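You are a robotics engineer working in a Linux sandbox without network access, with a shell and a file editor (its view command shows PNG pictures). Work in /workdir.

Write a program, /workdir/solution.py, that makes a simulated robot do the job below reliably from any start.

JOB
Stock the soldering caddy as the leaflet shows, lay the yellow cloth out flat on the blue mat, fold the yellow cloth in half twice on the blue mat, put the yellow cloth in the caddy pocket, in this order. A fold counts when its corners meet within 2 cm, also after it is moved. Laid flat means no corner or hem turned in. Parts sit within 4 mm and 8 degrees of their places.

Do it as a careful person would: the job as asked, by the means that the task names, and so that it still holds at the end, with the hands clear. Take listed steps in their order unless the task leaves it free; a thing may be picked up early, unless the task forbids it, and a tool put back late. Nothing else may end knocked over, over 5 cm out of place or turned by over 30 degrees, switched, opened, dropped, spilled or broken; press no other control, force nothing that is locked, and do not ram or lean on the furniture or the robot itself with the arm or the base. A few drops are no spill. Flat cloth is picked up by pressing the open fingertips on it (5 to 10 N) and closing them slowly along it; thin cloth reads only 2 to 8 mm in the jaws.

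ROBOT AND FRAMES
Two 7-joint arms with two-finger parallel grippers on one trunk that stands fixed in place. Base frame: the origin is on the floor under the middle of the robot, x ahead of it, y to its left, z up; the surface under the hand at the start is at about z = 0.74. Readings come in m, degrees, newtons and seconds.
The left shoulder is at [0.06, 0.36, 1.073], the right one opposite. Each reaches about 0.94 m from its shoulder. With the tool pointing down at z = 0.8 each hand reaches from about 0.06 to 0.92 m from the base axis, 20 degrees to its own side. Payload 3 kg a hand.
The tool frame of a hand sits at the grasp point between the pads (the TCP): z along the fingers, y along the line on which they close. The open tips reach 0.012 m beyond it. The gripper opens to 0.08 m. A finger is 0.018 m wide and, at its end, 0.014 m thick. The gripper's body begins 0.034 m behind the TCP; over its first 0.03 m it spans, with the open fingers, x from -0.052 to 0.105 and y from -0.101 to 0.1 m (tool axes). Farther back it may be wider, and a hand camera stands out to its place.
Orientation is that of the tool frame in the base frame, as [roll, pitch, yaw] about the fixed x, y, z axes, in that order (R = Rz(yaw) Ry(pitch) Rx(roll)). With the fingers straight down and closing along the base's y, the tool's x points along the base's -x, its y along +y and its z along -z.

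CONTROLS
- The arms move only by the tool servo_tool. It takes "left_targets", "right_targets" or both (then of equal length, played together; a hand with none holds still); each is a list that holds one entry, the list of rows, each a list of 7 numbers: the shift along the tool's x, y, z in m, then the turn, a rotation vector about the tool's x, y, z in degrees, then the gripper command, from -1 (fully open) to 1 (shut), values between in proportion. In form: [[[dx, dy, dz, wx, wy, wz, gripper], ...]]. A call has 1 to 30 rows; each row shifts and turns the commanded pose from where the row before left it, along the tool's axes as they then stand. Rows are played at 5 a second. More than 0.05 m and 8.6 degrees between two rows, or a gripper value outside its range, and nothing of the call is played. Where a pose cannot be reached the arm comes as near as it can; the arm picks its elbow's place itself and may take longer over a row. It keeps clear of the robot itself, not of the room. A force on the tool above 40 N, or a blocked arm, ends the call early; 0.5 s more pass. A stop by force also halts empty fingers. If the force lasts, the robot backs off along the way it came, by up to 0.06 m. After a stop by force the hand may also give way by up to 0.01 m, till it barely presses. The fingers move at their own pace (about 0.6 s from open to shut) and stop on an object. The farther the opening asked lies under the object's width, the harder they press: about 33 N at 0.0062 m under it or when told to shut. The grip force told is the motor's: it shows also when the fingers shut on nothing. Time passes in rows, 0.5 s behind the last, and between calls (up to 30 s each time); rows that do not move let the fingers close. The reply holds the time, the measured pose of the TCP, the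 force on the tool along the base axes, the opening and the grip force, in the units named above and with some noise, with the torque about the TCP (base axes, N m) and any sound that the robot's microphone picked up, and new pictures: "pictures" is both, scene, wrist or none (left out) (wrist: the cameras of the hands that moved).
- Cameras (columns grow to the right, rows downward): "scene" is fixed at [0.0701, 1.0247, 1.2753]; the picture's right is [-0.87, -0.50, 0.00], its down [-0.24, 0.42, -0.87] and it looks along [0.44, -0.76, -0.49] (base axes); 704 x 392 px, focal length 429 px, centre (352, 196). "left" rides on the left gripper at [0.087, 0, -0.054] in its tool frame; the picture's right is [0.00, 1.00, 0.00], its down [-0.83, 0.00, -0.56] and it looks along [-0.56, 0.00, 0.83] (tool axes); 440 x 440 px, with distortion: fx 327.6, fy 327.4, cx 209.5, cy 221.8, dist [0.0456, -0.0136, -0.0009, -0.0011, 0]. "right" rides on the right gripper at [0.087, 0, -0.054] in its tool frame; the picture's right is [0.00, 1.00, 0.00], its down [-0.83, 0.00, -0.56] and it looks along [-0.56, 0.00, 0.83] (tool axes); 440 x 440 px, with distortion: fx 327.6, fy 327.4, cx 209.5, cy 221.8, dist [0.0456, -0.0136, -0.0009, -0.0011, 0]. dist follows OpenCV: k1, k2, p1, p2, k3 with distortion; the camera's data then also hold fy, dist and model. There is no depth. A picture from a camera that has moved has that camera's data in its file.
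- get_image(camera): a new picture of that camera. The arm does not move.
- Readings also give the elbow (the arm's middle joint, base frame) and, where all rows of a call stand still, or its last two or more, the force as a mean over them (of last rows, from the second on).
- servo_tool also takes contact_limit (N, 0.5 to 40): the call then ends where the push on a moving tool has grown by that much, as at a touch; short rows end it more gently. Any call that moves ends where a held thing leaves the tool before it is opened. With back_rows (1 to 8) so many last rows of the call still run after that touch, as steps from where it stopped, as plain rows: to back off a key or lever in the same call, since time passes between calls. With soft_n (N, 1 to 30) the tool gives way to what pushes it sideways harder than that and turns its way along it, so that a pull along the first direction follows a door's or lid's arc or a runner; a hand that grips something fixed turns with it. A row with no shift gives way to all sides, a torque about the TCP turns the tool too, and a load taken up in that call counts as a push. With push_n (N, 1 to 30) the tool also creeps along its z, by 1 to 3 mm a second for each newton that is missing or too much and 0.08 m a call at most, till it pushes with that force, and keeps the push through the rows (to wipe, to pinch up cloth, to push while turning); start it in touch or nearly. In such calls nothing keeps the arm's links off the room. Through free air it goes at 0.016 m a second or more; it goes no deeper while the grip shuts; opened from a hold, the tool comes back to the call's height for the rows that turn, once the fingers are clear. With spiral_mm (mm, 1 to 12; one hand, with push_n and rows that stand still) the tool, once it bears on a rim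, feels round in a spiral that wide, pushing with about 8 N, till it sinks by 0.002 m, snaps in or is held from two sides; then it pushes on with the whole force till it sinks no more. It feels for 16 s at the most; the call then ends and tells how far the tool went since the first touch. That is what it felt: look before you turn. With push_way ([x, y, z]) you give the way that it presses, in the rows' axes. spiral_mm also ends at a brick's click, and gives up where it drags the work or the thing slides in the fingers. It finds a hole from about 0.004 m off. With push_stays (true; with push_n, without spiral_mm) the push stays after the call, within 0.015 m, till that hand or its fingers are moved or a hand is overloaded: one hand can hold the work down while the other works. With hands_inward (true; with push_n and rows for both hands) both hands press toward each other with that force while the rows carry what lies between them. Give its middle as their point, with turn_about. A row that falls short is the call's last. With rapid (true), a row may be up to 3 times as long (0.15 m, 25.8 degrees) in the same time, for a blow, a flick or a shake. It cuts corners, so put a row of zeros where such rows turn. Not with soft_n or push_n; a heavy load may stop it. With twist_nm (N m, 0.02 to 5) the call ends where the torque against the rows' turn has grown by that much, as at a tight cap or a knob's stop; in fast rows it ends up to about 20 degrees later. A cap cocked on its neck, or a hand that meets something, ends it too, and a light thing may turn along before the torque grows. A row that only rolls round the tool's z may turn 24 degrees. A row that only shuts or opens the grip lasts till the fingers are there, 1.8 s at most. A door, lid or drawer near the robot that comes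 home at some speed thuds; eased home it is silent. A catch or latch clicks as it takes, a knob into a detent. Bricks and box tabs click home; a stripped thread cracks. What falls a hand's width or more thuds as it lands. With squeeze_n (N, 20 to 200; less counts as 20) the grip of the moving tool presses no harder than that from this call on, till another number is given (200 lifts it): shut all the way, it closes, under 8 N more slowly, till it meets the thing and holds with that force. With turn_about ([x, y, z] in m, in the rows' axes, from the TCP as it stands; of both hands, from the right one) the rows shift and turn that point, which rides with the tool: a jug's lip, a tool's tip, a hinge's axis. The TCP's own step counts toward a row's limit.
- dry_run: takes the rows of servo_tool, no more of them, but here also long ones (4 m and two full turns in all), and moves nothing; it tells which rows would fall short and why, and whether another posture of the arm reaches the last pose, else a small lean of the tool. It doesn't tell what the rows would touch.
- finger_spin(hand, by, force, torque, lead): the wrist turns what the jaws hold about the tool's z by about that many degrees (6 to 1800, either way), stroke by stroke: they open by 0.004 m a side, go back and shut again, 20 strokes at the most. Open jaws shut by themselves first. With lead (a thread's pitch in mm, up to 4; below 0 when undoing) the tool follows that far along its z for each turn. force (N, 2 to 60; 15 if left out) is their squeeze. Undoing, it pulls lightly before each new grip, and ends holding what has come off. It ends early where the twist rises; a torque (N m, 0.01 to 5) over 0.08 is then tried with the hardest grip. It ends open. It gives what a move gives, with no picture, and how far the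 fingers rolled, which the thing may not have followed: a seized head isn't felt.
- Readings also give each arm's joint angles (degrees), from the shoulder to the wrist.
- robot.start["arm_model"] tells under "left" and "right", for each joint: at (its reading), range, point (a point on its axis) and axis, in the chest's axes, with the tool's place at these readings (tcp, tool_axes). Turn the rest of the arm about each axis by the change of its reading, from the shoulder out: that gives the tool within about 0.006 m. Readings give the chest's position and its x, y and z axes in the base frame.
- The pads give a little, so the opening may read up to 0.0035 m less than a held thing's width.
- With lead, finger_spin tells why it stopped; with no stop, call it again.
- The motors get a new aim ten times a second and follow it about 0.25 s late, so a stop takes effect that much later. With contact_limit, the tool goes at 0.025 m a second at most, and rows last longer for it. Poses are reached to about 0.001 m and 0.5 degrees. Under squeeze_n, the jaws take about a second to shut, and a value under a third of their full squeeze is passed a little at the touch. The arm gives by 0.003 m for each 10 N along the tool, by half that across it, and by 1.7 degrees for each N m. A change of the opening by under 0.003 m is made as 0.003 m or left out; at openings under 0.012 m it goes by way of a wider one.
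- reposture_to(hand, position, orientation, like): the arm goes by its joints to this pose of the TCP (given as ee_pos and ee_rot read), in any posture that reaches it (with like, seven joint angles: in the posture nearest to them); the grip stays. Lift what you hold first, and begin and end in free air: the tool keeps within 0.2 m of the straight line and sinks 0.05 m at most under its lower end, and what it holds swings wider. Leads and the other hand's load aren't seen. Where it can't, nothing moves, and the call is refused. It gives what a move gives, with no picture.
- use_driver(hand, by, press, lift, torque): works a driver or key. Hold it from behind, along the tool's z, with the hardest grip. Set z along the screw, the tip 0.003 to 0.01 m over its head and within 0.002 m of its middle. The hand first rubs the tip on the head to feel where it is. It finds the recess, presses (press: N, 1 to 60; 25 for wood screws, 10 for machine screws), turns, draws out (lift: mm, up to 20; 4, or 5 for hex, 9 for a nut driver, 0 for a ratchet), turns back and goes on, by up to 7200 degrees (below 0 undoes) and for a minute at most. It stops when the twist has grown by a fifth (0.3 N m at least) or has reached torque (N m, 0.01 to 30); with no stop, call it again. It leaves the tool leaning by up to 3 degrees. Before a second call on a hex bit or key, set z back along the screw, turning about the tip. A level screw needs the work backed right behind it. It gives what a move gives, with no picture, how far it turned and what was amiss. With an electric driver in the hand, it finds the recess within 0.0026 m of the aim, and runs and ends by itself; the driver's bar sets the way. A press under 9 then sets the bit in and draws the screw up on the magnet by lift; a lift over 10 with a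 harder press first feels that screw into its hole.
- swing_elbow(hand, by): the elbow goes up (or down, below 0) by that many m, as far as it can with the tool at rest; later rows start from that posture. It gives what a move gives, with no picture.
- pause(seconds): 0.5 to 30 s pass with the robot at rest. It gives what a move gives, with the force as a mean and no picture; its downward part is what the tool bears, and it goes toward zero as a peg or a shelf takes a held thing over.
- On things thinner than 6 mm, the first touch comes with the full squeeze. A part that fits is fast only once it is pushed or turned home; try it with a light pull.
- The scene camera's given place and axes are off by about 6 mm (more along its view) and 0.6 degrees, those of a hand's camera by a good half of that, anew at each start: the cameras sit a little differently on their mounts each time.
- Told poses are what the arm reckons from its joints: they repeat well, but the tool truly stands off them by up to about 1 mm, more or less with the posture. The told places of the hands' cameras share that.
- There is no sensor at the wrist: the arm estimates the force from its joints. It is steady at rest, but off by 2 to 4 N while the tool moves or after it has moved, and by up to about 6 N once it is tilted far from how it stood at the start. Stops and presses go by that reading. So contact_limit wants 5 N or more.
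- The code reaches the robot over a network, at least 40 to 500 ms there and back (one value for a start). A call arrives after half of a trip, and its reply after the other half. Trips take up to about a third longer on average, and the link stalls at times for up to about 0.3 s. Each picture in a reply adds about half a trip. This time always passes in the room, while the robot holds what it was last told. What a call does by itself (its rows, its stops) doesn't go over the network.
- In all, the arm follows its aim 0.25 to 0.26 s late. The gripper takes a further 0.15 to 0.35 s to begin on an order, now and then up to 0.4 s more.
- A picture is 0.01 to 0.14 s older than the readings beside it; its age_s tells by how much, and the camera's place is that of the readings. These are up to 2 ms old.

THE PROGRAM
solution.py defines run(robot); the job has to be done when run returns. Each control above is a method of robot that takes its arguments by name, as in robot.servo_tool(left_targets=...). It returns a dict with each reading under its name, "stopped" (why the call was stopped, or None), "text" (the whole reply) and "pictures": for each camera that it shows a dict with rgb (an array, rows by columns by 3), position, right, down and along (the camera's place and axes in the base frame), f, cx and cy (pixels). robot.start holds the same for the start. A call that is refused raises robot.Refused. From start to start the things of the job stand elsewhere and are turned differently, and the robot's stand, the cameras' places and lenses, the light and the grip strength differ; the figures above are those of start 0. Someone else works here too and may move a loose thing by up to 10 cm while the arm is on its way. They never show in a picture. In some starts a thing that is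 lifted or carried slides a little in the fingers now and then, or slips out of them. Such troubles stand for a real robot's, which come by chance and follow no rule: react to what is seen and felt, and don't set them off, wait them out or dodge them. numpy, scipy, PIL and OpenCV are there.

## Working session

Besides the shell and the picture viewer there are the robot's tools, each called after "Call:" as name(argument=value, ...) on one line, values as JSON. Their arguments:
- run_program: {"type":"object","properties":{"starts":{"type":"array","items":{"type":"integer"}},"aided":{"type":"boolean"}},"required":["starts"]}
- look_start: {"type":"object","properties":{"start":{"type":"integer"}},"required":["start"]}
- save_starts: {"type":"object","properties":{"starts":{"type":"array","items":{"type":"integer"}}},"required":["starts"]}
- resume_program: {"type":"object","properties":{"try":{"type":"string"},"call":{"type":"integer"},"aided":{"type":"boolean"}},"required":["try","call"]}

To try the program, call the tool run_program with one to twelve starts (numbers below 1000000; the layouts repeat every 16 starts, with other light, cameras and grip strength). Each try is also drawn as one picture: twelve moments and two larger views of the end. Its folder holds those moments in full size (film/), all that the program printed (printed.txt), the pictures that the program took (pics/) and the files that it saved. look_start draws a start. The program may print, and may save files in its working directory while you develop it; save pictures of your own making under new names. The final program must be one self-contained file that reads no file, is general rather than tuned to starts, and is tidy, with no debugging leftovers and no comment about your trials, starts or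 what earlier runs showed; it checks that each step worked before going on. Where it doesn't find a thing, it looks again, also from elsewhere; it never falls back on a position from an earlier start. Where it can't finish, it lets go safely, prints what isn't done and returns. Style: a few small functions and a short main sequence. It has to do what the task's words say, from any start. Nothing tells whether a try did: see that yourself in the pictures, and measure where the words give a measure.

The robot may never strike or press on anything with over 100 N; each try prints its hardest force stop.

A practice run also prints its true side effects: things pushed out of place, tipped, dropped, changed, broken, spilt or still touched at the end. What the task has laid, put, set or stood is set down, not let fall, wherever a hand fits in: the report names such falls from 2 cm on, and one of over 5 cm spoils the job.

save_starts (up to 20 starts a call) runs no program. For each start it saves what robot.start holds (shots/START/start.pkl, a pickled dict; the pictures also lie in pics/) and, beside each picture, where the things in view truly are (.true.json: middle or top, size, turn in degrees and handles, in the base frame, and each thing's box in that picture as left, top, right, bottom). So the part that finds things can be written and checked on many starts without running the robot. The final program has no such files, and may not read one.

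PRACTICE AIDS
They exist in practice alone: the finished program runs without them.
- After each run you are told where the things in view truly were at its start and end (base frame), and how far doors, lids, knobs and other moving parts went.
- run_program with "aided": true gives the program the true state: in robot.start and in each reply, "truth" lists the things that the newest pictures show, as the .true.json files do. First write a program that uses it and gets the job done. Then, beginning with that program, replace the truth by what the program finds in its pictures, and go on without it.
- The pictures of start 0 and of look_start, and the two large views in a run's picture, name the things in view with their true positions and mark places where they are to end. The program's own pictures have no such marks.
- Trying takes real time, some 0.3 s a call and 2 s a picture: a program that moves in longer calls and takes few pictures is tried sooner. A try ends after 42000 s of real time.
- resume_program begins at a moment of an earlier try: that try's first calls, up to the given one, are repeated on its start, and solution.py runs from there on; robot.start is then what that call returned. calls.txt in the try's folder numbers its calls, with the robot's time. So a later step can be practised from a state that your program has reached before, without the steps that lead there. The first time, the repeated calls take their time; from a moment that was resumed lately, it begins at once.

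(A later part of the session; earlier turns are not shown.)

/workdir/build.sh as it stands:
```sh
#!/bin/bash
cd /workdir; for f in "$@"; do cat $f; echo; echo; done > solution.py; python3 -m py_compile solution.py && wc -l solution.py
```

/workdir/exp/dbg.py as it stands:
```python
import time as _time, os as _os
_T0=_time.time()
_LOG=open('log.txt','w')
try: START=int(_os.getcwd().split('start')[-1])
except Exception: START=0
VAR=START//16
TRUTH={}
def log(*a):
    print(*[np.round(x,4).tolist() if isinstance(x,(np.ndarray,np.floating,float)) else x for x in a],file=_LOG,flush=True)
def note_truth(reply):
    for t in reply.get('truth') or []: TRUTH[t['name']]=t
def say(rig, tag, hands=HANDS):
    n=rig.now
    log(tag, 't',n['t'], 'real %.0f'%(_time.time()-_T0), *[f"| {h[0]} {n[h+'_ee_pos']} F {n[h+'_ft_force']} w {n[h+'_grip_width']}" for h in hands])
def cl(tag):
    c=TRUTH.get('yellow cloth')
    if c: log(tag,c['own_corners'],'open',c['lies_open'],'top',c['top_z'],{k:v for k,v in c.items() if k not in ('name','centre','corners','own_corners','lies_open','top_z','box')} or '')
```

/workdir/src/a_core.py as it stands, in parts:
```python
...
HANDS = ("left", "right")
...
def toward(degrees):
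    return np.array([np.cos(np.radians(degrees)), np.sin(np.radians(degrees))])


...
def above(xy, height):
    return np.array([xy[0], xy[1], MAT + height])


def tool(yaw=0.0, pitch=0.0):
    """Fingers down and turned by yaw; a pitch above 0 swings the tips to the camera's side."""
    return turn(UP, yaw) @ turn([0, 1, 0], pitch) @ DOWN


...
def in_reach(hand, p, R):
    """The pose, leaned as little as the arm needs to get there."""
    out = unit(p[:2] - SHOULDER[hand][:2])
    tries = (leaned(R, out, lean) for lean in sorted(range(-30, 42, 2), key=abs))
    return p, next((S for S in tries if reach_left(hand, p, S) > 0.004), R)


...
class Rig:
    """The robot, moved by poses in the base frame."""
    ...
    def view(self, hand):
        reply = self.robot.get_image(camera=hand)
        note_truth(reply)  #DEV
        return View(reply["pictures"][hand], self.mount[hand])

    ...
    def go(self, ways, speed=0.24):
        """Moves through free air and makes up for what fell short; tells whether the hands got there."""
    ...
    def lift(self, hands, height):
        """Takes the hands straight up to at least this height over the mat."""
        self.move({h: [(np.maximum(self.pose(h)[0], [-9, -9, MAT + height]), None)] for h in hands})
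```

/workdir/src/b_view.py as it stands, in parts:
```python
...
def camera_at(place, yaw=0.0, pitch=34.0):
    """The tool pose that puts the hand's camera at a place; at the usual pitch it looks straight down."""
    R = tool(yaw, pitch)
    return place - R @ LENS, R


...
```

View /workdir/v/m.png

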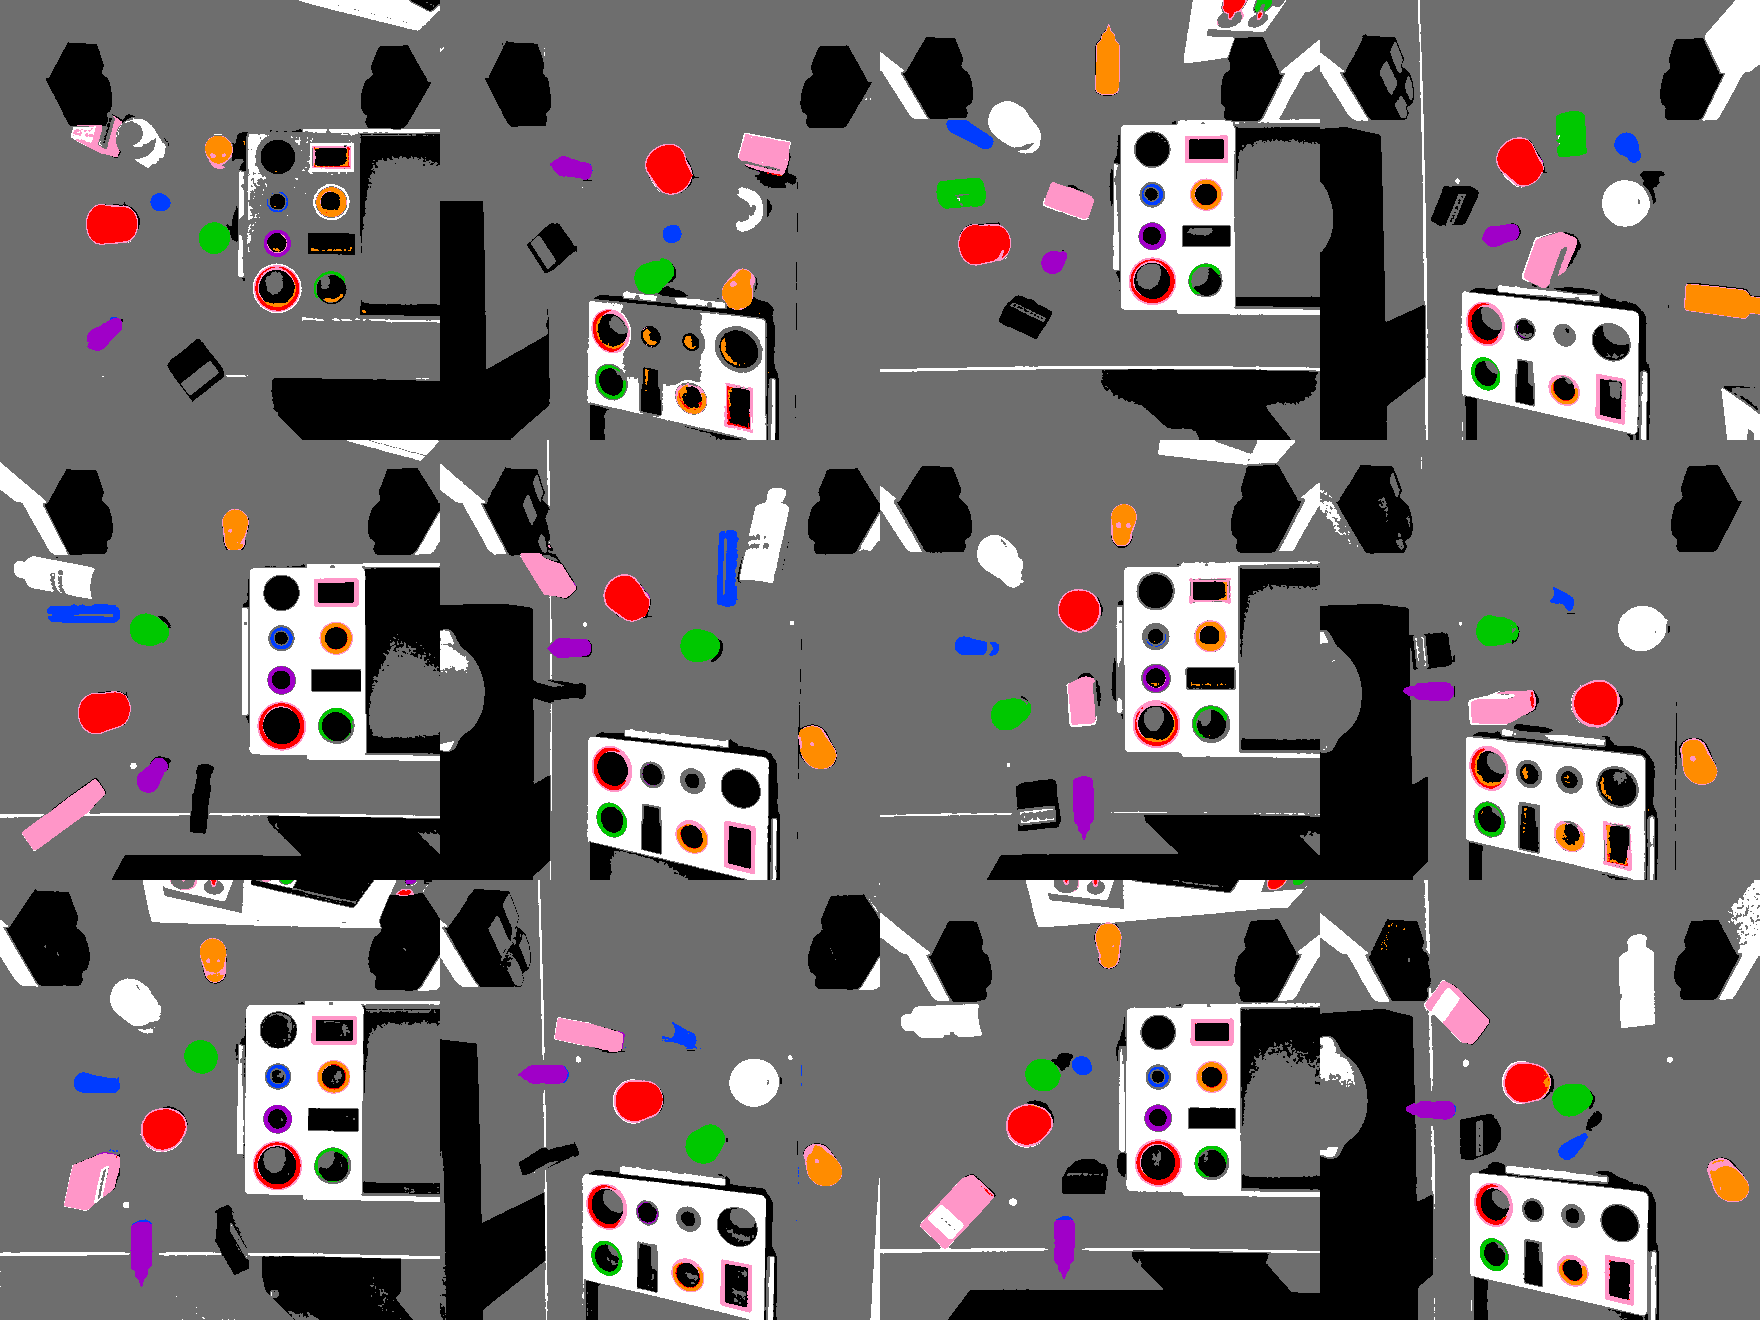

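```bash
cd /workdir && cat > exp/e19.py <<'E'
import json
NAMES=['swab box','cleaner bottle','flux bottle','solder tube','braid box','solder mask bottle','solder paste jar','tip tinner pot']
def run(robot):
    rig=Rig(robot); note_truth(robot.start)
    rig.lift(HANDS,.3)
    log(rig.go({"right":[(np.array([.45,-.42,1.05]),tool(0))]}), rig.go({"left":[camera_at(np.array([.40,.25,1.17]),0,18)]})); rig.view('left')
    c=np.array(TRUTH['caddy board']['centre'][:2])+[0,.035]
    for yaw in (70,-50,-170):
        log('cal',rig.go({'left':[(above(c,.17),tool(yaw))]}),rig.now['left_joint angles']); rig.view('left')
    for yaw in (-170,-50,70):
        log('sur',rig.go({'left':[camera_at(above(c+[0,.17]-toward(yaw)*.15,.4),yaw,13)]}),rig.now['left_joint angles']); rig.view('left')
    json.dump(TRUTH,open('truth.json','w'))
    rng=np.random.default_rng(START)
    for n in NAMES:
        t=TRUTH[n]; p=np.array(t['centre']); p[2]=max(t['foot_top_z'][1]+.07,.87)
        q,R=in_reach('left',p,tool(rng.choice([-60,-30,0,30]) if p[0]>c[0]+.1 else rng.uniform(-140,50)))
        rig.lift(['left'],.17)
        log(n,rig.go({'left':[(above(p,.17),R),(q,R)]}),rig.now['left_joint angles']); rig.view('left')
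    json.dump(TRUTH,open('truth2.json','w'))
E
./build.sh src/a_core.py src/b_view.py exp/dbg.py exp/e19.py
```

```text
322 solution.py
```

Call:
run_program(starts=[400,401,402,403,404,405,406,407,408,409,410,412], aided=true)

```text
start 400: the program ran to its end; ended at 60 s after 40 calls; force stops 0; side effects: none; picture: runs/025_start400/film.png
truly, at the start (base frame, m): cleaner bottle middle [0.698, 0.386, 0.796], turned -94.0 degrees; flux bottle middle [0.765, 0.28, 0.78], turned 42.0 degrees; solder paste jar middle [0.619, 0.386, 0.772], turned -90.0 degrees; solder tube middle [0.535, 0.329, 0.789], turned -87.0 degrees; tip tinner pot middle [0.555, 0.386, 0.767], turned -90.0 degrees; solder mask bottle middle [0.407, 0.283, 0.752], turned 90.0 degrees; swab box middle [0.486, 0.417, 0.788], turned 84.0 degrees; braid box middle [0.491, 0.32, 0.776], turned -90.0 degrees; yellow cloth middle [0.544, -0.3, 0.756], its own corners [[0.636, -0.247, 0.742], [0.602, -0.327, 0.741], [0.504, -0.332, 0.741], [0.467, -0.223, 0.741]], 32% lying open; blue mat top [0.795, 0.095, 0.74], turned 90.0 degrees; caddy pocket top [0.585, 0.041, 0.754], turned -90.0 degrees; soldering caddy middle [0.585, 0.104, 0.761], turned -90.0 degrees; caddy board middle [0.585, 0.17, 0.75], turned -90.0 degrees; caddy leaflet middle [0.909, -0.014, 0.873], turned -92.0 degrees
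truly, at the end (base frame, m): cleaner bottle middle [0.698, 0.386, 0.796], turned -94.0 degrees; flux bottle middle [0.765, 0.28, 0.78], turned 42.0 degrees; solder paste jar middle [0.619, 0.386, 0.772], turned -90.0 degrees; solder tube middle [0.535, 0.329, 0.789], turned -87.0 degrees; tip tinner pot middle [0.555, 0.386, 0.767], turned -90.0 degrees; solder mask bottle middle [0.407, 0.283, 0.752], turned 90.0 degrees; swab box middle [0.486, 0.417, 0.788], turned 84.0 degrees; braid box middle [0.491, 0.32, 0.776], turned -90.0 degrees; yellow cloth middle [0.544, -0.3, 0.756], its own corners [[0.636, -0.247, 0.742], [0.602, -0.327, 0.741], [0.504, -0.332, 0.741], [0.467, -0.223, 0.741]], 32% lying open; blue mat top [0.795, 0.095, 0.74], turned 90.0 degrees; caddy pocket top [0.585, 0.041, 0.754], turned -90.0 degrees; caddy board middle [0.585, 0.17, 0.75], turned -90.0 degrees; soldering caddy middle [0.585, 0.104, 0.761], turned -90.0 degrees; logger box middle [0.525, -0.61, 0.76], turned -87.0 degrees; servo box middle [0.685, -0.61, 0.757], turned -87.0 degrees

start 401: the program ran to its end; ended at 63 s after 40 calls; force stops 0; side effects: none; picture: runs/025_start401/film.png
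truly, at the start (base frame, m): cleaner bottle middle [0.62, 0.485, 0.796], turned 93.0 degrees; flux bottle middle [0.615, 0.404, 0.79], turned -68.0 degrees; solder paste jar middle [0.519, 0.408, 0.772], turned -146.0 degrees; solder tube middle [0.556, 0.461, 0.789], turned -54.0 degrees; tip tinner pot middle [0.533, 0.529, 0.765], turned -121.0 degrees; solder mask bottle middle [0.408, 0.534, 0.776], turned 127.0 degrees; swab box middle [0.638, 0.538, 0.778], turned 165.0 degrees; braid box middle [0.36, 0.431, 0.749], turned -52.0 degrees; yellow cloth middle [0.592, -0.141, 0.757], its own corners [[0.702, -0.122, 0.744], [0.647, -0.193, 0.741], [0.547, -0.156, 0.741], [0.551, -0.037, 0.741]], 28% lying open; blue mat top [0.745, 0.195, 0.74], turned 90.0 degrees; caddy pocket top [0.535, 0.141, 0.754], turned -90.0 degrees; soldering caddy middle [0.535, 0.204, 0.761], turned -90.0 degrees; caddy board middle [0.535, 0.27, 0.75], turned -90.0 degrees; caddy leaflet middle [0.872, 0.161, 0.873], turned -104.0 degrees
truly, at the end (base frame, m): cleaner bottle middle [0.62, 0.485, 0.796], turned 93.0 degrees; flux bottle middle [0.615, 0.404, 0.79], turned -68.0 degrees; solder paste jar middle [0.519, 0.408, 0.772], turned -146.0 degrees; solder tube middle [0.556, 0.461, 0.789], turned -54.0 degrees; tip tinner pot middle [0.533, 0.529, 0.765], turned -121.0 degrees; solder mask bottle middle [0.408, 0.534, 0.776], turned 127.0 degrees; swab box middle [0.638, 0.538, 0.778], turned 165.0 degrees; braid box middle [0.36, 0.431, 0.749], turned -52.0 degrees; yellow cloth middle [0.592, -0.141, 0.757], its own corners [[0.702, -0.122, 0.744], [0.647, -0.193, 0.741], [0.547, -0.156, 0.741], [0.551, -0.037, 0.741]], 28% lying open; blue mat top [0.745,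 0.195, 0.74], turned 90.0 degrees; caddy board middle [0.535, 0.27, 0.75], turned -90.0 degrees; soldering caddy middle [0.535, 0.204, 0.761], turned -90.0 degrees; logger box middle [0.475, -0.51, 0.76], turned -87.0 degrees; servo box middle [0.635, -0.51, 0.757], turned -87.0 degrees; brown carton left bottom flap middle [0.435, -0.67, 0.748], turned to 0.0 degrees (shut 90.0, open 0.0); brown carton left wall middle [0.515, -0.67, 0.748], turned to 2.0 degrees (shut 90.0, open 0.0)
truly, parts that move: brown carton left bottom flap turns from 90 (shut) to 0 (open) degrees: 0 at the start, 0 to 0 on the way, 0 at the end; brown carton left wall turns from 90 (shut) to 0 (open) degrees: 2 at the start, 2 to 2 on the way, 2 at the end; brown carton left top flap turns from 90 (shut) to 0 (open) degrees: 0 at the start, 0 to 0 on the way, 0 at the end

start 402: the program ran to its end; ended at 74 s after 40 calls; force stops 0; side effects: none; picture: runs/025_start402/film.png
truly, at the start (base frame, m): cleaner bottle middle [0.662, 0.561, 0.796], turned 57.0 degrees; flux bottle middle [0.697, 0.436, 0.78], turned -139.0 degrees; solder paste jar middle [0.571, 0.524, 0.772], turned -102.0 degrees; solder tube middle [0.462, 0.589, 0.779], turned 14.0 degrees; tip tinner pot middle [0.505, 0.536, 0.767], turned -90.0 degrees; solder mask bottle middle [0.591, 0.586, 0.776], turned 178.0 degrees; swab box middle [0.417, 0.637, 0.752], turned 169.0 degrees; braid box middle [0.359, 0.456, 0.749], turned 122.0 degrees; yellow cloth middle [0.565, -0.079, 0.758], its own corners [[0.669, -0.064, 0.745], [0.614, -0.122, 0.741], [0.529, -0.101, 0.741], [0.509, 0.001, 0.741]], 29% lying open; blue mat top [0.745, 0.245, 0.74], turned 90.0 degrees; caddy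 pocket top [0.535, 0.191, 0.754], turned -90.0 degrees; soldering caddy middle [0.535, 0.254, 0.761], turned -90.0 degrees; caddy board middle [0.535, 0.32, 0.75], turned -90.0 degrees
truly, at the end (base frame, m): cleaner bottle middle [0.662, 0.561, 0.796], turned 57.0 degrees; flux bottle middle [0.697, 0.436, 0.78], turned -139.0 degrees; solder paste jar middle [0.571, 0.524, 0.772], turned -102.0 degrees; solder tube middle [0.462, 0.589, 0.779], turned 14.0 degrees; tip tinner pot middle [0.505, 0.536, 0.767], turned -90.0 degrees; solder mask bottle middle [0.591, 0.586, 0.776], turned 178.0 degrees; swab box middle [0.417, 0.637, 0.752], turned 169.0 degrees; braid box middle [0.359, 0.456, 0.749], turned 122.0 degrees; yellow cloth middle [0.565, -0.079, 0.758], its own corners [[0.669, -0.064, 0.745], [0.614, -0.122, 0.741], [0.529, -0.101, 0.741], [0.509, 0.001, 0.741]], 29% lying open; caddy pocket top [0.535, 0.191, 0.754], turned -90.0 degrees; caddy board middle [0.535, 0.32, 0.75], turned -90.0 degrees; soldering caddy middle [0.535, 0.254, 0.761], turned -90.0 degrees; logger box middle [0.475, -0.46, 0.76], turned -87.0 degrees; servo box middle [0.635, -0.46, 0.757], turned -87.0 degrees; brown carton left bottom flap middle [0.435, -0.62, 0.748], turned to 0.0 degrees (shut 90.0, open 0.0); brown carton left wall middle [0.515, -0.62, 0.748], turned to 2.0 degrees (shut 90.0, open 0.0)
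truly, parts that move: brown carton left bottom flap turns from 90 (shut) to 0 (open) degrees: 0 at the start, 0 to 0 on the way, 0 at the end; brown carton left wall turns from 90 (shut) to 0 (open) degrees: 2 at the start, 2 to 2 on the way, 2 at the end

start 403: the program ran to its end; ended at 65 s after 40 calls; force stops 0; side effects: none; picture: runs/025_start403/film.png
truly, at the start (base frame, m): cleaner bottle middle [0.581, 0.386, 0.796], turned -90.0 degrees; flux bottle middle [0.676, 0.287, 0.754], turned 89.0 degrees; solder paste jar middle [0.514, 0.46, 0.757], turned 4.0 degrees; solder tube middle [0.579, 0.439, 0.779], turned 136.0 degrees; tip tinner pot middle [0.454, 0.431, 0.764], turned -66.0 degrees; solder mask bottle middle [0.436, 0.347, 0.786], turned -58.0 degrees; swab box middle [0.502, 0.327, 0.788], turned 70.0 degrees; braid box middle [0.372, 0.38, 0.776], turned -116.0 degrees; yellow cloth middle [0.447, -0.254, 0.762], its own corners [[0.544, -0.235, 0.741], [0.485, -0.3, 0.741], [0.408, -0.291, 0.741], [0.458, -0.149, 0.76]], 22% lying open; blue mat top [0.695, 0.095, 0.74], turned 90.0 degrees; caddy pocket top [0.485, 0.041, 0.754], turned -90.0 degrees; soldering caddy middle [0.485, 0.104, 0.761], turned -90.0 degrees; caddy board middle [0.485, 0.17, 0.75], turned -90.0 degrees; caddy leaflet middle [0.793, -0.002, 0.873], turned -83.0 degrees
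truly, at the end (base frame, m): cleaner bottle middle [0.581, 0.386, 0.796], turned -90.0 degrees; flux bottle middle [0.676, 0.287, 0.754], turned 89.0 degrees; solder paste jar middle [0.514, 0.46, 0.757], turned 4.0 degrees; solder tube middle [0.579, 0.439, 0.779], turned 136.0 degrees; tip tinner pot middle [0.454, 0.431, 0.764], turned -66.0 degrees; solder mask bottle middle [0.436, 0.347, 0.786], turned -58.0 degrees; swab box middle [0.502, 0.327, 0.788], turned 70.0 degrees; braid box middle [0.372, 0.38, 0.776], turned -116.0 degrees; yellow cloth middle [0.447, -0.254, 0.762], its own corners [[0.544, -0.235, 0.741], [0.485, -0.3, 0.741], [0.408, -0.291, 0.741], [0.458, -0.149, 0.76]], 22% lying open; blue mat top [0.695, 0.095, 0.74], turned 90.0 degrees; caddy pocket top [0.485, 0.041, 0.754], turned -90.0 degrees; caddy board middle [0.485, 0.17, 0.75], turned -90.0 degrees; soldering caddy middle [0.485, 0.104, 0.761], turned -90.0 degrees; logger box middle [0.425, -0.61, 0.76], turned -87.0 degrees; servo box middle [0.585, -0.61, 0.757], turned -87.0 degrees

start 404: the program ran to its end; ended at 60 s after 40 calls; force stops 0; side effects: none; picture: runs/025_start404/film.png
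truly, at the start (base frame, m): cleaner bottle middle [0.535, 0.547, 0.76], turned -11.0 degrees; flux bottle middle [0.585, 0.339, 0.78], turned -31.0 degrees; solder paste jar middle [0.469, 0.436, 0.772], turned -90.0 degrees; solder tube middle [0.492, 0.521, 0.75], turned 180.0 degrees; tip tinner pot middle [0.376, 0.491, 0.762], turned 155.0 degrees; solder mask bottle middle [0.308, 0.431, 0.786], turned -23.0 degrees; swab box middle [0.26, 0.533, 0.761], turned -48.0 degrees; braid box middle [0.28, 0.377, 0.772], turned 175.0 degrees; yellow cloth middle [0.441, -0.191, 0.756], its own corners [[0.527, -0.11, 0.743], [0.511, -0.207, 0.741], [0.411, -0.235, 0.741], [0.356, -0.118, 0.751]], 32% lying open; blue mat top [0.645, 0.145, 0.74], turned 90.0 degrees; caddy pocket top [0.435, 0.091, 0.754], turned -90.0 degrees; soldering caddy middle [0.435, 0.154, 0.761], turned -90.0 degrees; caddy board middle [0.435, 0.22, 0.75], turned -90.0 degrees; caddy leaflet middle [0.772, 0.101, 0.873], turned -106.0 degrees
truly, at the end (base frame, m): cleaner bottle middle [0.535, 0.547, 0.76], turned -11.0 degrees; flux bottle middle [0.585, 0.339, 0.78], turned -31.0 degrees; solder paste jar middle [0.469, 0.436, 0.772], turned -90.0 degrees; solder tube middle [0.492, 0.521, 0.75], turned 180.0 degrees; tip tinner pot middle [0.376, 0.491, 0.762], turned 155.0 degrees; solder mask bottle middle [0.308, 0.431, 0.786], turned -23.0 degrees; swab box middle [0.26, 0.533, 0.761], turned -48.0 degrees; braid box middle [0.28, 0.377, 0.772], turned 175.0 degrees; yellow cloth middle [0.441, -0.191, 0.756], its own corners [[0.527, -0.11, 0.743], [0.511, -0.207, 0.741], [0.411, -0.235, 0.741], [0.356, -0.118, 0.751]], 32% lying open; blue mat top [0.645, 0.145, 0.74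], turned 90.0 degrees; caddy pocket top [0.435, 0.091, 0.754], turned -90.0 degrees; caddy board middle [0.435, 0.22, 0.75], turned -90.0 degrees; soldering caddy middle [0.435, 0.154, 0.761], turned -90.0 degrees; logger box middle [0.375, -0.56, 0.76], turned -87.0 degrees; servo box middle [0.535, -0.56, 0.757], turned -87.0 degrees; brown carton left wall middle [0.415, -0.72, 0.748], turned to 2.0 degrees (shut 90.0, open 0.0)
truly, parts that move: brown carton left wall turns from 90 (shut) to 0 (open) degrees: 2 at the start, 2 to 2 on the way, 2 at the end

start 405: the program ran to its end; ended at 57 s after 40 calls; force stops 0; side effects: none; picture: runs/025_start405/film.png
truly, at the start (base frame, m): cleaner bottle middle [0.585, 0.415, 0.796], turned -73.0 degrees; flux bottle middle [0.634, 0.287, 0.78], turned 59.0 degrees; solder paste jar middle [0.483, 0.384, 0.772], turned -107.0 degrees; solder tube middle [0.386, 0.319, 0.789], turned -96.0 degrees; tip tinner pot middle [0.334, 0.278, 0.763], turned -179.0 degrees; solder mask bottle middle [0.54, 0.324, 0.786], turned -116.0 degrees; swab box middle [0.38, 0.496, 0.761], turned 19.0 degrees; braid box middle [0.356, 0.384, 0.776], turned -178.0 degrees; yellow cloth middle [0.423, -0.243, 0.759], its own corners [[0.526, -0.217, 0.741], [0.47, -0.289, 0.741], [0.378, -0.267, 0.741], [0.434, -0.158, 0.785]], 27% lying open; blue mat top [0.695, 0.095, 0.74], turned 90.0 degrees; caddy pocket top [0.485, 0.041, 0.754], turned -90.0 degrees; soldering caddy middle [0.485, 0.104, 0.761], turned -90.0 degrees; caddy board middle [0.485, 0.17, 0.75], turned -90.0 degrees; caddy leaflet middle [0.821, 0.151, 0.873], turned -98.0 degrees
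truly, at the end (base frame, m): cleaner bottle middle [0.585, 0.415, 0.796], turned -73.0 degrees; flux bottle middle [0.634, 0.287, 0.78], turned 59.0 degrees; solder paste jar middle [0.483, 0.384, 0.772], turned -107.0 degrees; solder tube middle [0.386, 0.319, 0.789], turned -96.0 degrees; tip tinner pot middle [0.334, 0.278, 0.763], turned -179.0 degrees; solder mask bottle middle [0.54, 0.324, 0.786], turned -116.0 degrees; swab box middle [0.38, 0.496, 0.761], turned 19.0 degrees; braid box middle [0.356, 0.384, 0.776], turned -178.0 degrees; yellow cloth middle [0.423, -0.243, 0.759], its own corners [[0.526, -0.217, 0.741], [0.47, -0.289, 0.741], [0.378, -0.267, 0.741], [0.434, -0.158, 0.785]], 27% lying open; blue mat top [0.695, 0.095, 0.74], turned 90.0 degrees; caddy pocket top [0.485, 0.041, 0.754], turned -90.0 degrees; soldering caddy middle [0.485, 0.104, 0.761], turned -90.0 degrees; caddy board middle [0.485, 0.17, 0.75], turned -90.0 degrees; logger box middle [0.425, -0.61, 0.76], turned -87.0 degrees; servo box middle [0.585, -0.61, 0.757], turned -87.0 degrees

start 406: the program ran to its end; ended at 68 s after 40 calls; force stops 0; side effects: none; picture: runs/025_start406/film.png
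truly, at the start (base frame, m): cleaner bottle middle [0.717, 0.423, 0.76], turned -42.0 degrees; flux bottle middle [0.688, 0.24, 0.78], turned 131.0 degrees; solder paste jar middle [0.372, 0.405, 0.757], turned -141.0 degrees; solder tube middle [0.61, 0.346, 0.789], turned 146.0 degrees; tip tinner pot middle [0.572, 0.274, 0.767], turned 154.0 degrees; solder mask bottle middle [0.484, 0.261, 0.786], turned -13.0 degrees; swab box middle [0.529, 0.35, 0.788], turned -70.0 degrees; braid box middle [0.476, 0.35, 0.776], turned -70.0 degrees; yellow cloth middle [0.498, -0.24, 0.76], its own corners [[0.6, -0.232, 0.742], [0.534, -0.287, 0.741], [0.444, -0.23, 0.741], [0.542, -0.165, 0.749]], 24% lying open; blue mat top [0.745, 0.045, 0.74], turned 90.0 degrees; caddy pocket top [0.535, -0.009, 0.754], turned -90.0 degrees; soldering caddy middle [0.535, 0.054, 0.761], turned -90.0 degrees; caddy board middle [0.535, 0.12, 0.75], turned -90.0 degrees; caddy leaflet middle [0.87, 0.01, 0.873], turned -92.0 degrees
truly, at the end (base frame, m): cleaner bottle middle [0.717, 0.423, 0.76], turned -42.0 degrees; flux bottle middle [0.688, 0.24, 0.78], turned 131.0 degrees; solder paste jar middle [0.372, 0.405, 0.757], turned -141.0 degrees; solder tube middle [0.61, 0.346, 0.789], turned 146.0 degrees; tip tinner pot middle [0.572, 0.274, 0.767], turned 154.0 degrees; solder mask bottle middle [0.484, 0.261, 0.786], turned -13.0 degrees; swab box middle [0.529, 0.35, 0.788], turned -70.0 degrees; braid box middle [0.476, 0.35, 0.776], turned -70.0 degrees; yellow cloth middle [0.498, -0.24, 0.76], its own corners [[0.6, -0.232, 0.742], [0.534, -0.287, 0.741], [0.444, -0.23, 0.741], [0.542, -0.165, 0.749]], 24% lying open; caddy pocket top [0.535, -0.009, 0.754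], turned -90.0 degrees; caddy board middle [0.535, 0.12, 0.75], turned -90.0 degrees; soldering caddy middle [0.535, 0.054, 0.761], turned -90.0 degrees; logger box middle [0.475, -0.66, 0.76], turned -87.0 degrees; caddy leaflet middle [0.87, 0.01, 0.873], turned -92.0 degrees; servo box middle [0.635, -0.66, 0.757], turned -87.0 degrees

start 407: the program ran to its end; ended at 65 s after 40 calls; force stops 0; side effects: none; picture: runs/025_start407/film.png
truly, at the start (base frame, m): cleaner bottle middle [0.609, 0.383, 0.796], turned 0.0 degrees; flux bottle middle [0.635, 0.264, 0.78], turned -74.0 degrees; solder paste jar middle [0.462, 0.419, 0.772], turned -36.0 degrees; solder tube middle [0.504, 0.303, 0.789], turned 1.0 degrees; tip tinner pot middle [0.452, 0.328, 0.767], turned -155.0 degrees; solder mask bottle middle [0.297, 0.262, 0.752], turned 92.0 degrees; swab box middle [0.401, 0.405, 0.788], turned 99.0 degrees; braid box middle [0.37, 0.355, 0.776], turned -12.0 degrees; yellow cloth middle [0.539, -0.231, 0.759], its own corners [[0.642, -0.227, 0.755], [0.581, -0.29, 0.741], [0.487, -0.235, 0.741], [0.551, -0.141, 0.741]], 25% lying open; blue mat top [0.695, 0.095, 0.74], turned 90.0 degrees; caddy pocket top [0.485, 0.041, 0.754], turned -90.0 degrees; soldering caddy middle [0.485, 0.104, 0.761], turned -90.0 degrees; caddy board middle [0.485, 0.17, 0.75], turned -90.0 degrees; caddy leaflet middle [0.812, 0.009, 0.873], turned -83.0 degrees
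truly, at the end (base frame, m): cleaner bottle middle [0.609, 0.383, 0.796], turned 0.0 degrees; flux bottle middle [0.635, 0.264, 0.78], turned -74.0 degrees; solder paste jar middle [0.462, 0.419, 0.772], turned -36.0 degrees; solder tube middle [0.504, 0.303, 0.789], turned 1.0 degrees; tip tinner pot middle [0.452, 0.328, 0.767], turned -155.0 degrees; solder mask bottle middle [0.297, 0.262, 0.752], turned 92.0 degrees; swab box middle [0.401, 0.405, 0.788], turned 99.0 degrees; braid box middle [0.37, 0.355, 0.776], turned -12.0 degrees; yellow cloth middle [0.539, -0.231, 0.759], its own corners [[0.642, -0.227, 0.755], [0.581, -0.29, 0.741], [0.487, -0.235, 0.741], [0.551, -0.141, 0.741]], 25% lying open; blue mat top [0.695, 0.095, 0.74], turned 90.0 degrees; caddy pocket top [0.485, 0.041, 0.754], turned -90.0 degrees; caddy board middle [0.485, 0.17, 0.75], turned -90.0 degrees; soldering caddy middle [0.485, 0.104, 0.761], turned -90.0 degrees; logger box middle [0.425, -0.61, 0.76], turned -87.0 degrees; servo box middle [0.585, -0.61, 0.757], turned -87.0 degrees

start 408: the program ran to its end; ended at 62 s after 42 calls; force stops 0; side effects: none; picture: runs/025_start408/film.png
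truly, at the start (base frame, m): cleaner bottle middle [0.539, 0.45, 0.796], turned 8.0 degrees; flux bottle middle [0.589, 0.323, 0.78], turned 11.0 degrees; solder paste jar middle [0.375, 0.45, 0.772], turned 70.0 degrees; solder tube middle [0.449, 0.485, 0.779], turned -25.0 degrees; tip tinner pot middle [0.49, 0.373, 0.767], turned -20.0 degrees; solder mask bottle middle [0.256, 0.371, 0.752], turned -89.0 degrees; swab box middle [0.391, 0.367, 0.788], turned 5.0 degrees; braid box middle [0.262, 0.426, 0.749], turned 95.0 degrees; yellow cloth middle [0.496, -0.202, 0.757], its own corners [[0.587, -0.156, 0.749], [0.549, -0.227, 0.741], [0.441, -0.249, 0.741], [0.394, -0.144, 0.741]], 25% lying open; blue mat top [0.645, 0.145, 0.74], turned 90.0 degrees; caddy pocket top [0.435, 0.091, 0.754], turned -90.0 degrees; caddy leaflet middle [0.751, 0.06, 0.873], turned -98.0 degrees; soldering caddy middle [0.435, 0.154, 0.761], turned -90.0 degrees; caddy board middle [0.435, 0.22, 0.75], turned -90.0 degrees
truly, at the end (base frame, m): cleaner bottle middle [0.539, 0.45, 0.796], turned 8.0 degrees; flux bottle middle [0.589, 0.323, 0.78], turned 11.0 degrees; solder paste jar middle [0.375, 0.45, 0.772], turned 70.0 degrees; solder tube middle [0.449, 0.485, 0.779], turned -25.0 degrees; tip tinner pot middle [0.49, 0.373, 0.767], turned -20.0 degrees; solder mask bottle middle [0.256, 0.371, 0.752], turned -89.0 degrees; swab box middle [0.391, 0.367, 0.788], turned 5.0 degrees; braid box middle [0.262, 0.426, 0.749], turned 95.0 degrees; yellow cloth middle [0.496, -0.202, 0.757], its own corners [[0.587, -0.156, 0.749], [0.549, -0.227, 0.741], [0.441, -0.249, 0.741], [0.394, -0.144, 0.741]], 25% lying open; blue mat top [0.645, 0.145, 0.74], turned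 90.0 degrees; caddy pocket top [0.435, 0.091, 0.754], turned -90.0 degrees; caddy board middle [0.435, 0.22, 0.75], turned -90.0 degrees; soldering caddy middle [0.435, 0.154, 0.761], turned -90.0 degrees; logger box middle [0.375, -0.56, 0.76], turned -87.0 degrees; servo box middle [0.535, -0.56, 0.757], turned -87.0 degrees; caddy leaflet middle [0.751, 0.06, 0.873], turned -98.0 degrees
truly, parts that move: brown carton left top flap turns from 90 (shut) to 0 (open) degrees: 0 at the start, 0 to 0 on the way, 0 at the end

start 409: the program ran to its end; ended at 67 s after 40 calls; force stops 0; side effects: none; picture: runs/025_start409/film.png
truly, at the start (base frame, m): cleaner bottle middle [0.607, 0.485, 0.76], turned -1.0 degrees; flux bottle middle [0.635, 0.283, 0.78], turned -162.0 degrees; solder paste jar middle [0.546, 0.367, 0.772], turned -179.0 degrees; solder tube middle [0.528, 0.412, 0.789], turned -63.0 degrees; tip tinner pot middle [0.453, 0.418, 0.767], turned 157.0 degrees; solder mask bottle middle [0.315, 0.461, 0.752], turned -105.0 degrees; swab box middle [0.391, 0.386, 0.788], turned -90.0 degrees; braid box middle [0.311, 0.389, 0.749], turned 65.0 degrees; yellow cloth middle [0.54, -0.257, 0.757], its own corners [[0.653, -0.233, 0.741], [0.584, -0.3, 0.741], [0.447, -0.271, 0.744], [0.565, -0.203, 0.764]], 26% lying open; blue mat top [0.695, 0.095, 0.74], turned 90.0 degrees; caddy pocket top [0.485, 0.041, 0.754], turned -90.0 degrees; soldering caddy middle [0.485, 0.104, 0.761], turned -90.0 degrees; caddy board middle [0.485, 0.17, 0.75], turned -90.0 degrees; caddy leaflet middle [0.805, 0.22, 0.873], turned -83.0 degrees
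truly, at the end (base frame, m): cleaner bottle middle [0.607, 0.485, 0.76], turned -1.0 degrees; flux bottle middle [0.635, 0.283, 0.78], turned -162.0 degrees; solder paste jar middle [0.546, 0.367, 0.772], turned -179.0 degrees; solder tube middle [0.528, 0.412, 0.789], turned -63.0 degrees; tip tinner pot middle [0.453, 0.418, 0.767], turned 157.0 degrees; solder mask bottle middle [0.315, 0.461, 0.752], turned -105.0 degrees; swab box middle [0.391, 0.386, 0.788], turned -90.0 degrees; braid box middle [0.311, 0.389, 0.749], turned 65.0 degrees; yellow cloth middle [0.54, -0.257, 0.757], its own corners [[0.653, -0.233, 0.741], [0.584, -0.3, 0.741], [0.447, -0.271, 0.744], [0.565, -0.203, 0.764]], 26% lying open; blue mat top [0.695, 0.095, 0.74], turned 90.0 degrees; caddy pocket top [0.485, 0.041, 0.754], turned -90.0 degrees; caddy board middle [0.485, 0.17, 0.75], turned -90.0 degrees; soldering caddy middle [0.485, 0.104, 0.761], turned -90.0 degrees; logger box middle [0.425, -0.61, 0.76], turned -87.0 degrees; servo box middle [0.585, -0.61, 0.757], turned -87.0 degrees; caddy leaflet middle [0.805, 0.22, 0.873], turned -83.0 degrees

start 410: the program ran to its end; ended at 58 s after 40 calls; force stops 0; side effects: none; picture: runs/025_start410/film.png
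truly, at the start (base frame, m): cleaner bottle middle [0.579, 0.349, 0.796], turned -91.0 degrees; flux bottle middle [0.681, 0.302, 0.754], turned -89.0 degrees; solder paste jar middle [0.512, 0.286, 0.772], turned -163.0 degrees; solder tube middle [0.527, 0.421, 0.75], turned 0.0 degrees; tip tinner pot middle [0.332, 0.237, 0.763], turned 77.0 degrees; solder mask bottle middle [0.303, 0.314, 0.752], turned -90.0 degrees; swab box middle [0.42, 0.268, 0.788], turned -129.0 degrees; braid box middle [0.471, 0.389, 0.766], turned -160.0 degrees; yellow cloth middle [0.463, -0.244, 0.758], its own corners [[0.574, -0.269, 0.743], [0.504, -0.306, 0.741], [0.412, -0.228, 0.741], [0.5, -0.182, 0.761]], 28% lying open; blue mat top [0.695, 0.045, 0.74], turned 90.0 degrees; caddy pocket top [0.485, -0.009, 0.754], turned -90.0 degrees; soldering caddy middle [0.485, 0.054, 0.761], turned -90.0 degrees; caddy board middle [0.485, 0.12, 0.75], turned -90.0 degrees; caddy leaflet middle [0.807, 0.129, 0.873], turned -93.0 degrees
truly, at the end (base frame, m): cleaner bottle middle [0.579, 0.349, 0.796], turned -91.0 degrees; flux bottle middle [0.681, 0.302, 0.754], turned -89.0 degrees; solder paste jar middle [0.512, 0.286, 0.772], turned -163.0 degrees; solder tube middle [0.527, 0.421, 0.75], turned 0.0 degrees; tip tinner pot middle [0.332, 0.237, 0.763], turned 77.0 degrees; solder mask bottle middle [0.303, 0.314, 0.752], turned -90.0 degrees; swab box middle [0.42, 0.268, 0.788], turned -129.0 degrees; braid box middle [0.471, 0.389, 0.766], turned -160.0 degrees; yellow cloth middle [0.463, -0.244, 0.758], its own corners [[0.574, -0.269, 0.743], [0.504, -0.306, 0.741], [0.412, -0.228, 0.741], [0.5, -0.182, 0.761]], 28% lying open; blue mat top [0.695, 0.045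, 0.74], turned 90.0 degrees; caddy pocket top [0.485, -0.009, 0.754], turned -90.0 degrees; soldering caddy middle [0.485, 0.054, 0.761], turned -90.0 degrees; caddy board middle [0.485, 0.12, 0.75], turned -90.0 degrees; logger box middle [0.425, -0.66, 0.76], turned -87.0 degrees; servo box middle [0.585, -0.66, 0.757], turned -87.0 degrees

start 412: the program ran to its end; ended at 68 s after 40 calls; force stops 0; side effects: none; picture: runs/025_start412/film.png
truly, at the start (base frame, m): cleaner bottle middle [0.518, 0.394, 0.796], turned 92.0 degrees; flux bottle middle [0.674, 0.236, 0.76], turned 77.0 degrees; solder paste jar middle [0.454, 0.368, 0.772], turned 30.0 degrees; solder tube middle [0.339, 0.251, 0.779], turned -178.0 degrees; tip tinner pot middle [0.448, 0.439, 0.763], turned -122.0 degrees; solder mask bottle middle [0.303, 0.368, 0.752], turned 90.0 degrees; swab box middle [0.357, 0.487, 0.752], turned -13.0 degrees; braid box middle [0.391, 0.32, 0.776], turned -90.0 degrees; blue mat top [0.695, 0.095, 0.74], turned 90.0 degrees; caddy pocket top [0.485, 0.041, 0.754], turned -90.0 degrees; soldering caddy middle [0.485, 0.104, 0.761], turned -90.0 degrees; caddy board middle [0.485, 0.17, 0.75], turned -90.0 degrees; caddy leaflet middle [0.8, 0.062, 0.873], turned -90.0 degrees
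truly, at the end (base frame, m): cleaner bottle middle [0.518, 0.394, 0.796], turned 92.0 degrees; solder paste jar middle [0.454, 0.368, 0.772], turned 30.0 degrees; solder tube middle [0.339, 0.251, 0.779], turned -178.0 degrees; tip tinner pot middle [0.448, 0.439, 0.763], turned -122.0 degrees; solder mask bottle middle [0.303, 0.368, 0.752], turned 90.0 degrees; swab box middle [0.357, 0.487, 0.752], turned -13.0 degrees; braid box middle [0.391, 0.32, 0.776], turned -90.0 degrees; yellow cloth middle [0.419, -0.246, 0.758], its own corners [[0.525, -0.221, 0.741], [0.464, -0.294, 0.741], [0.392, -0.264, 0.741], [0.363, -0.153, 0.741]], 29% lying open; blue mat top [0.695, 0.095, 0.74], turned 90.0 degrees; caddy board middle [0.485, 0.17, 0.75], turned -90.0 degrees; soldering caddy middle [0.485, 0.104, 0.761], turned -90.0 degrees; logger box middle [0.425, -0.61, 0.76], turned -87.0 degrees; servo box middle [0.585, -0.61, 0.757], turned -87.0 degrees
```

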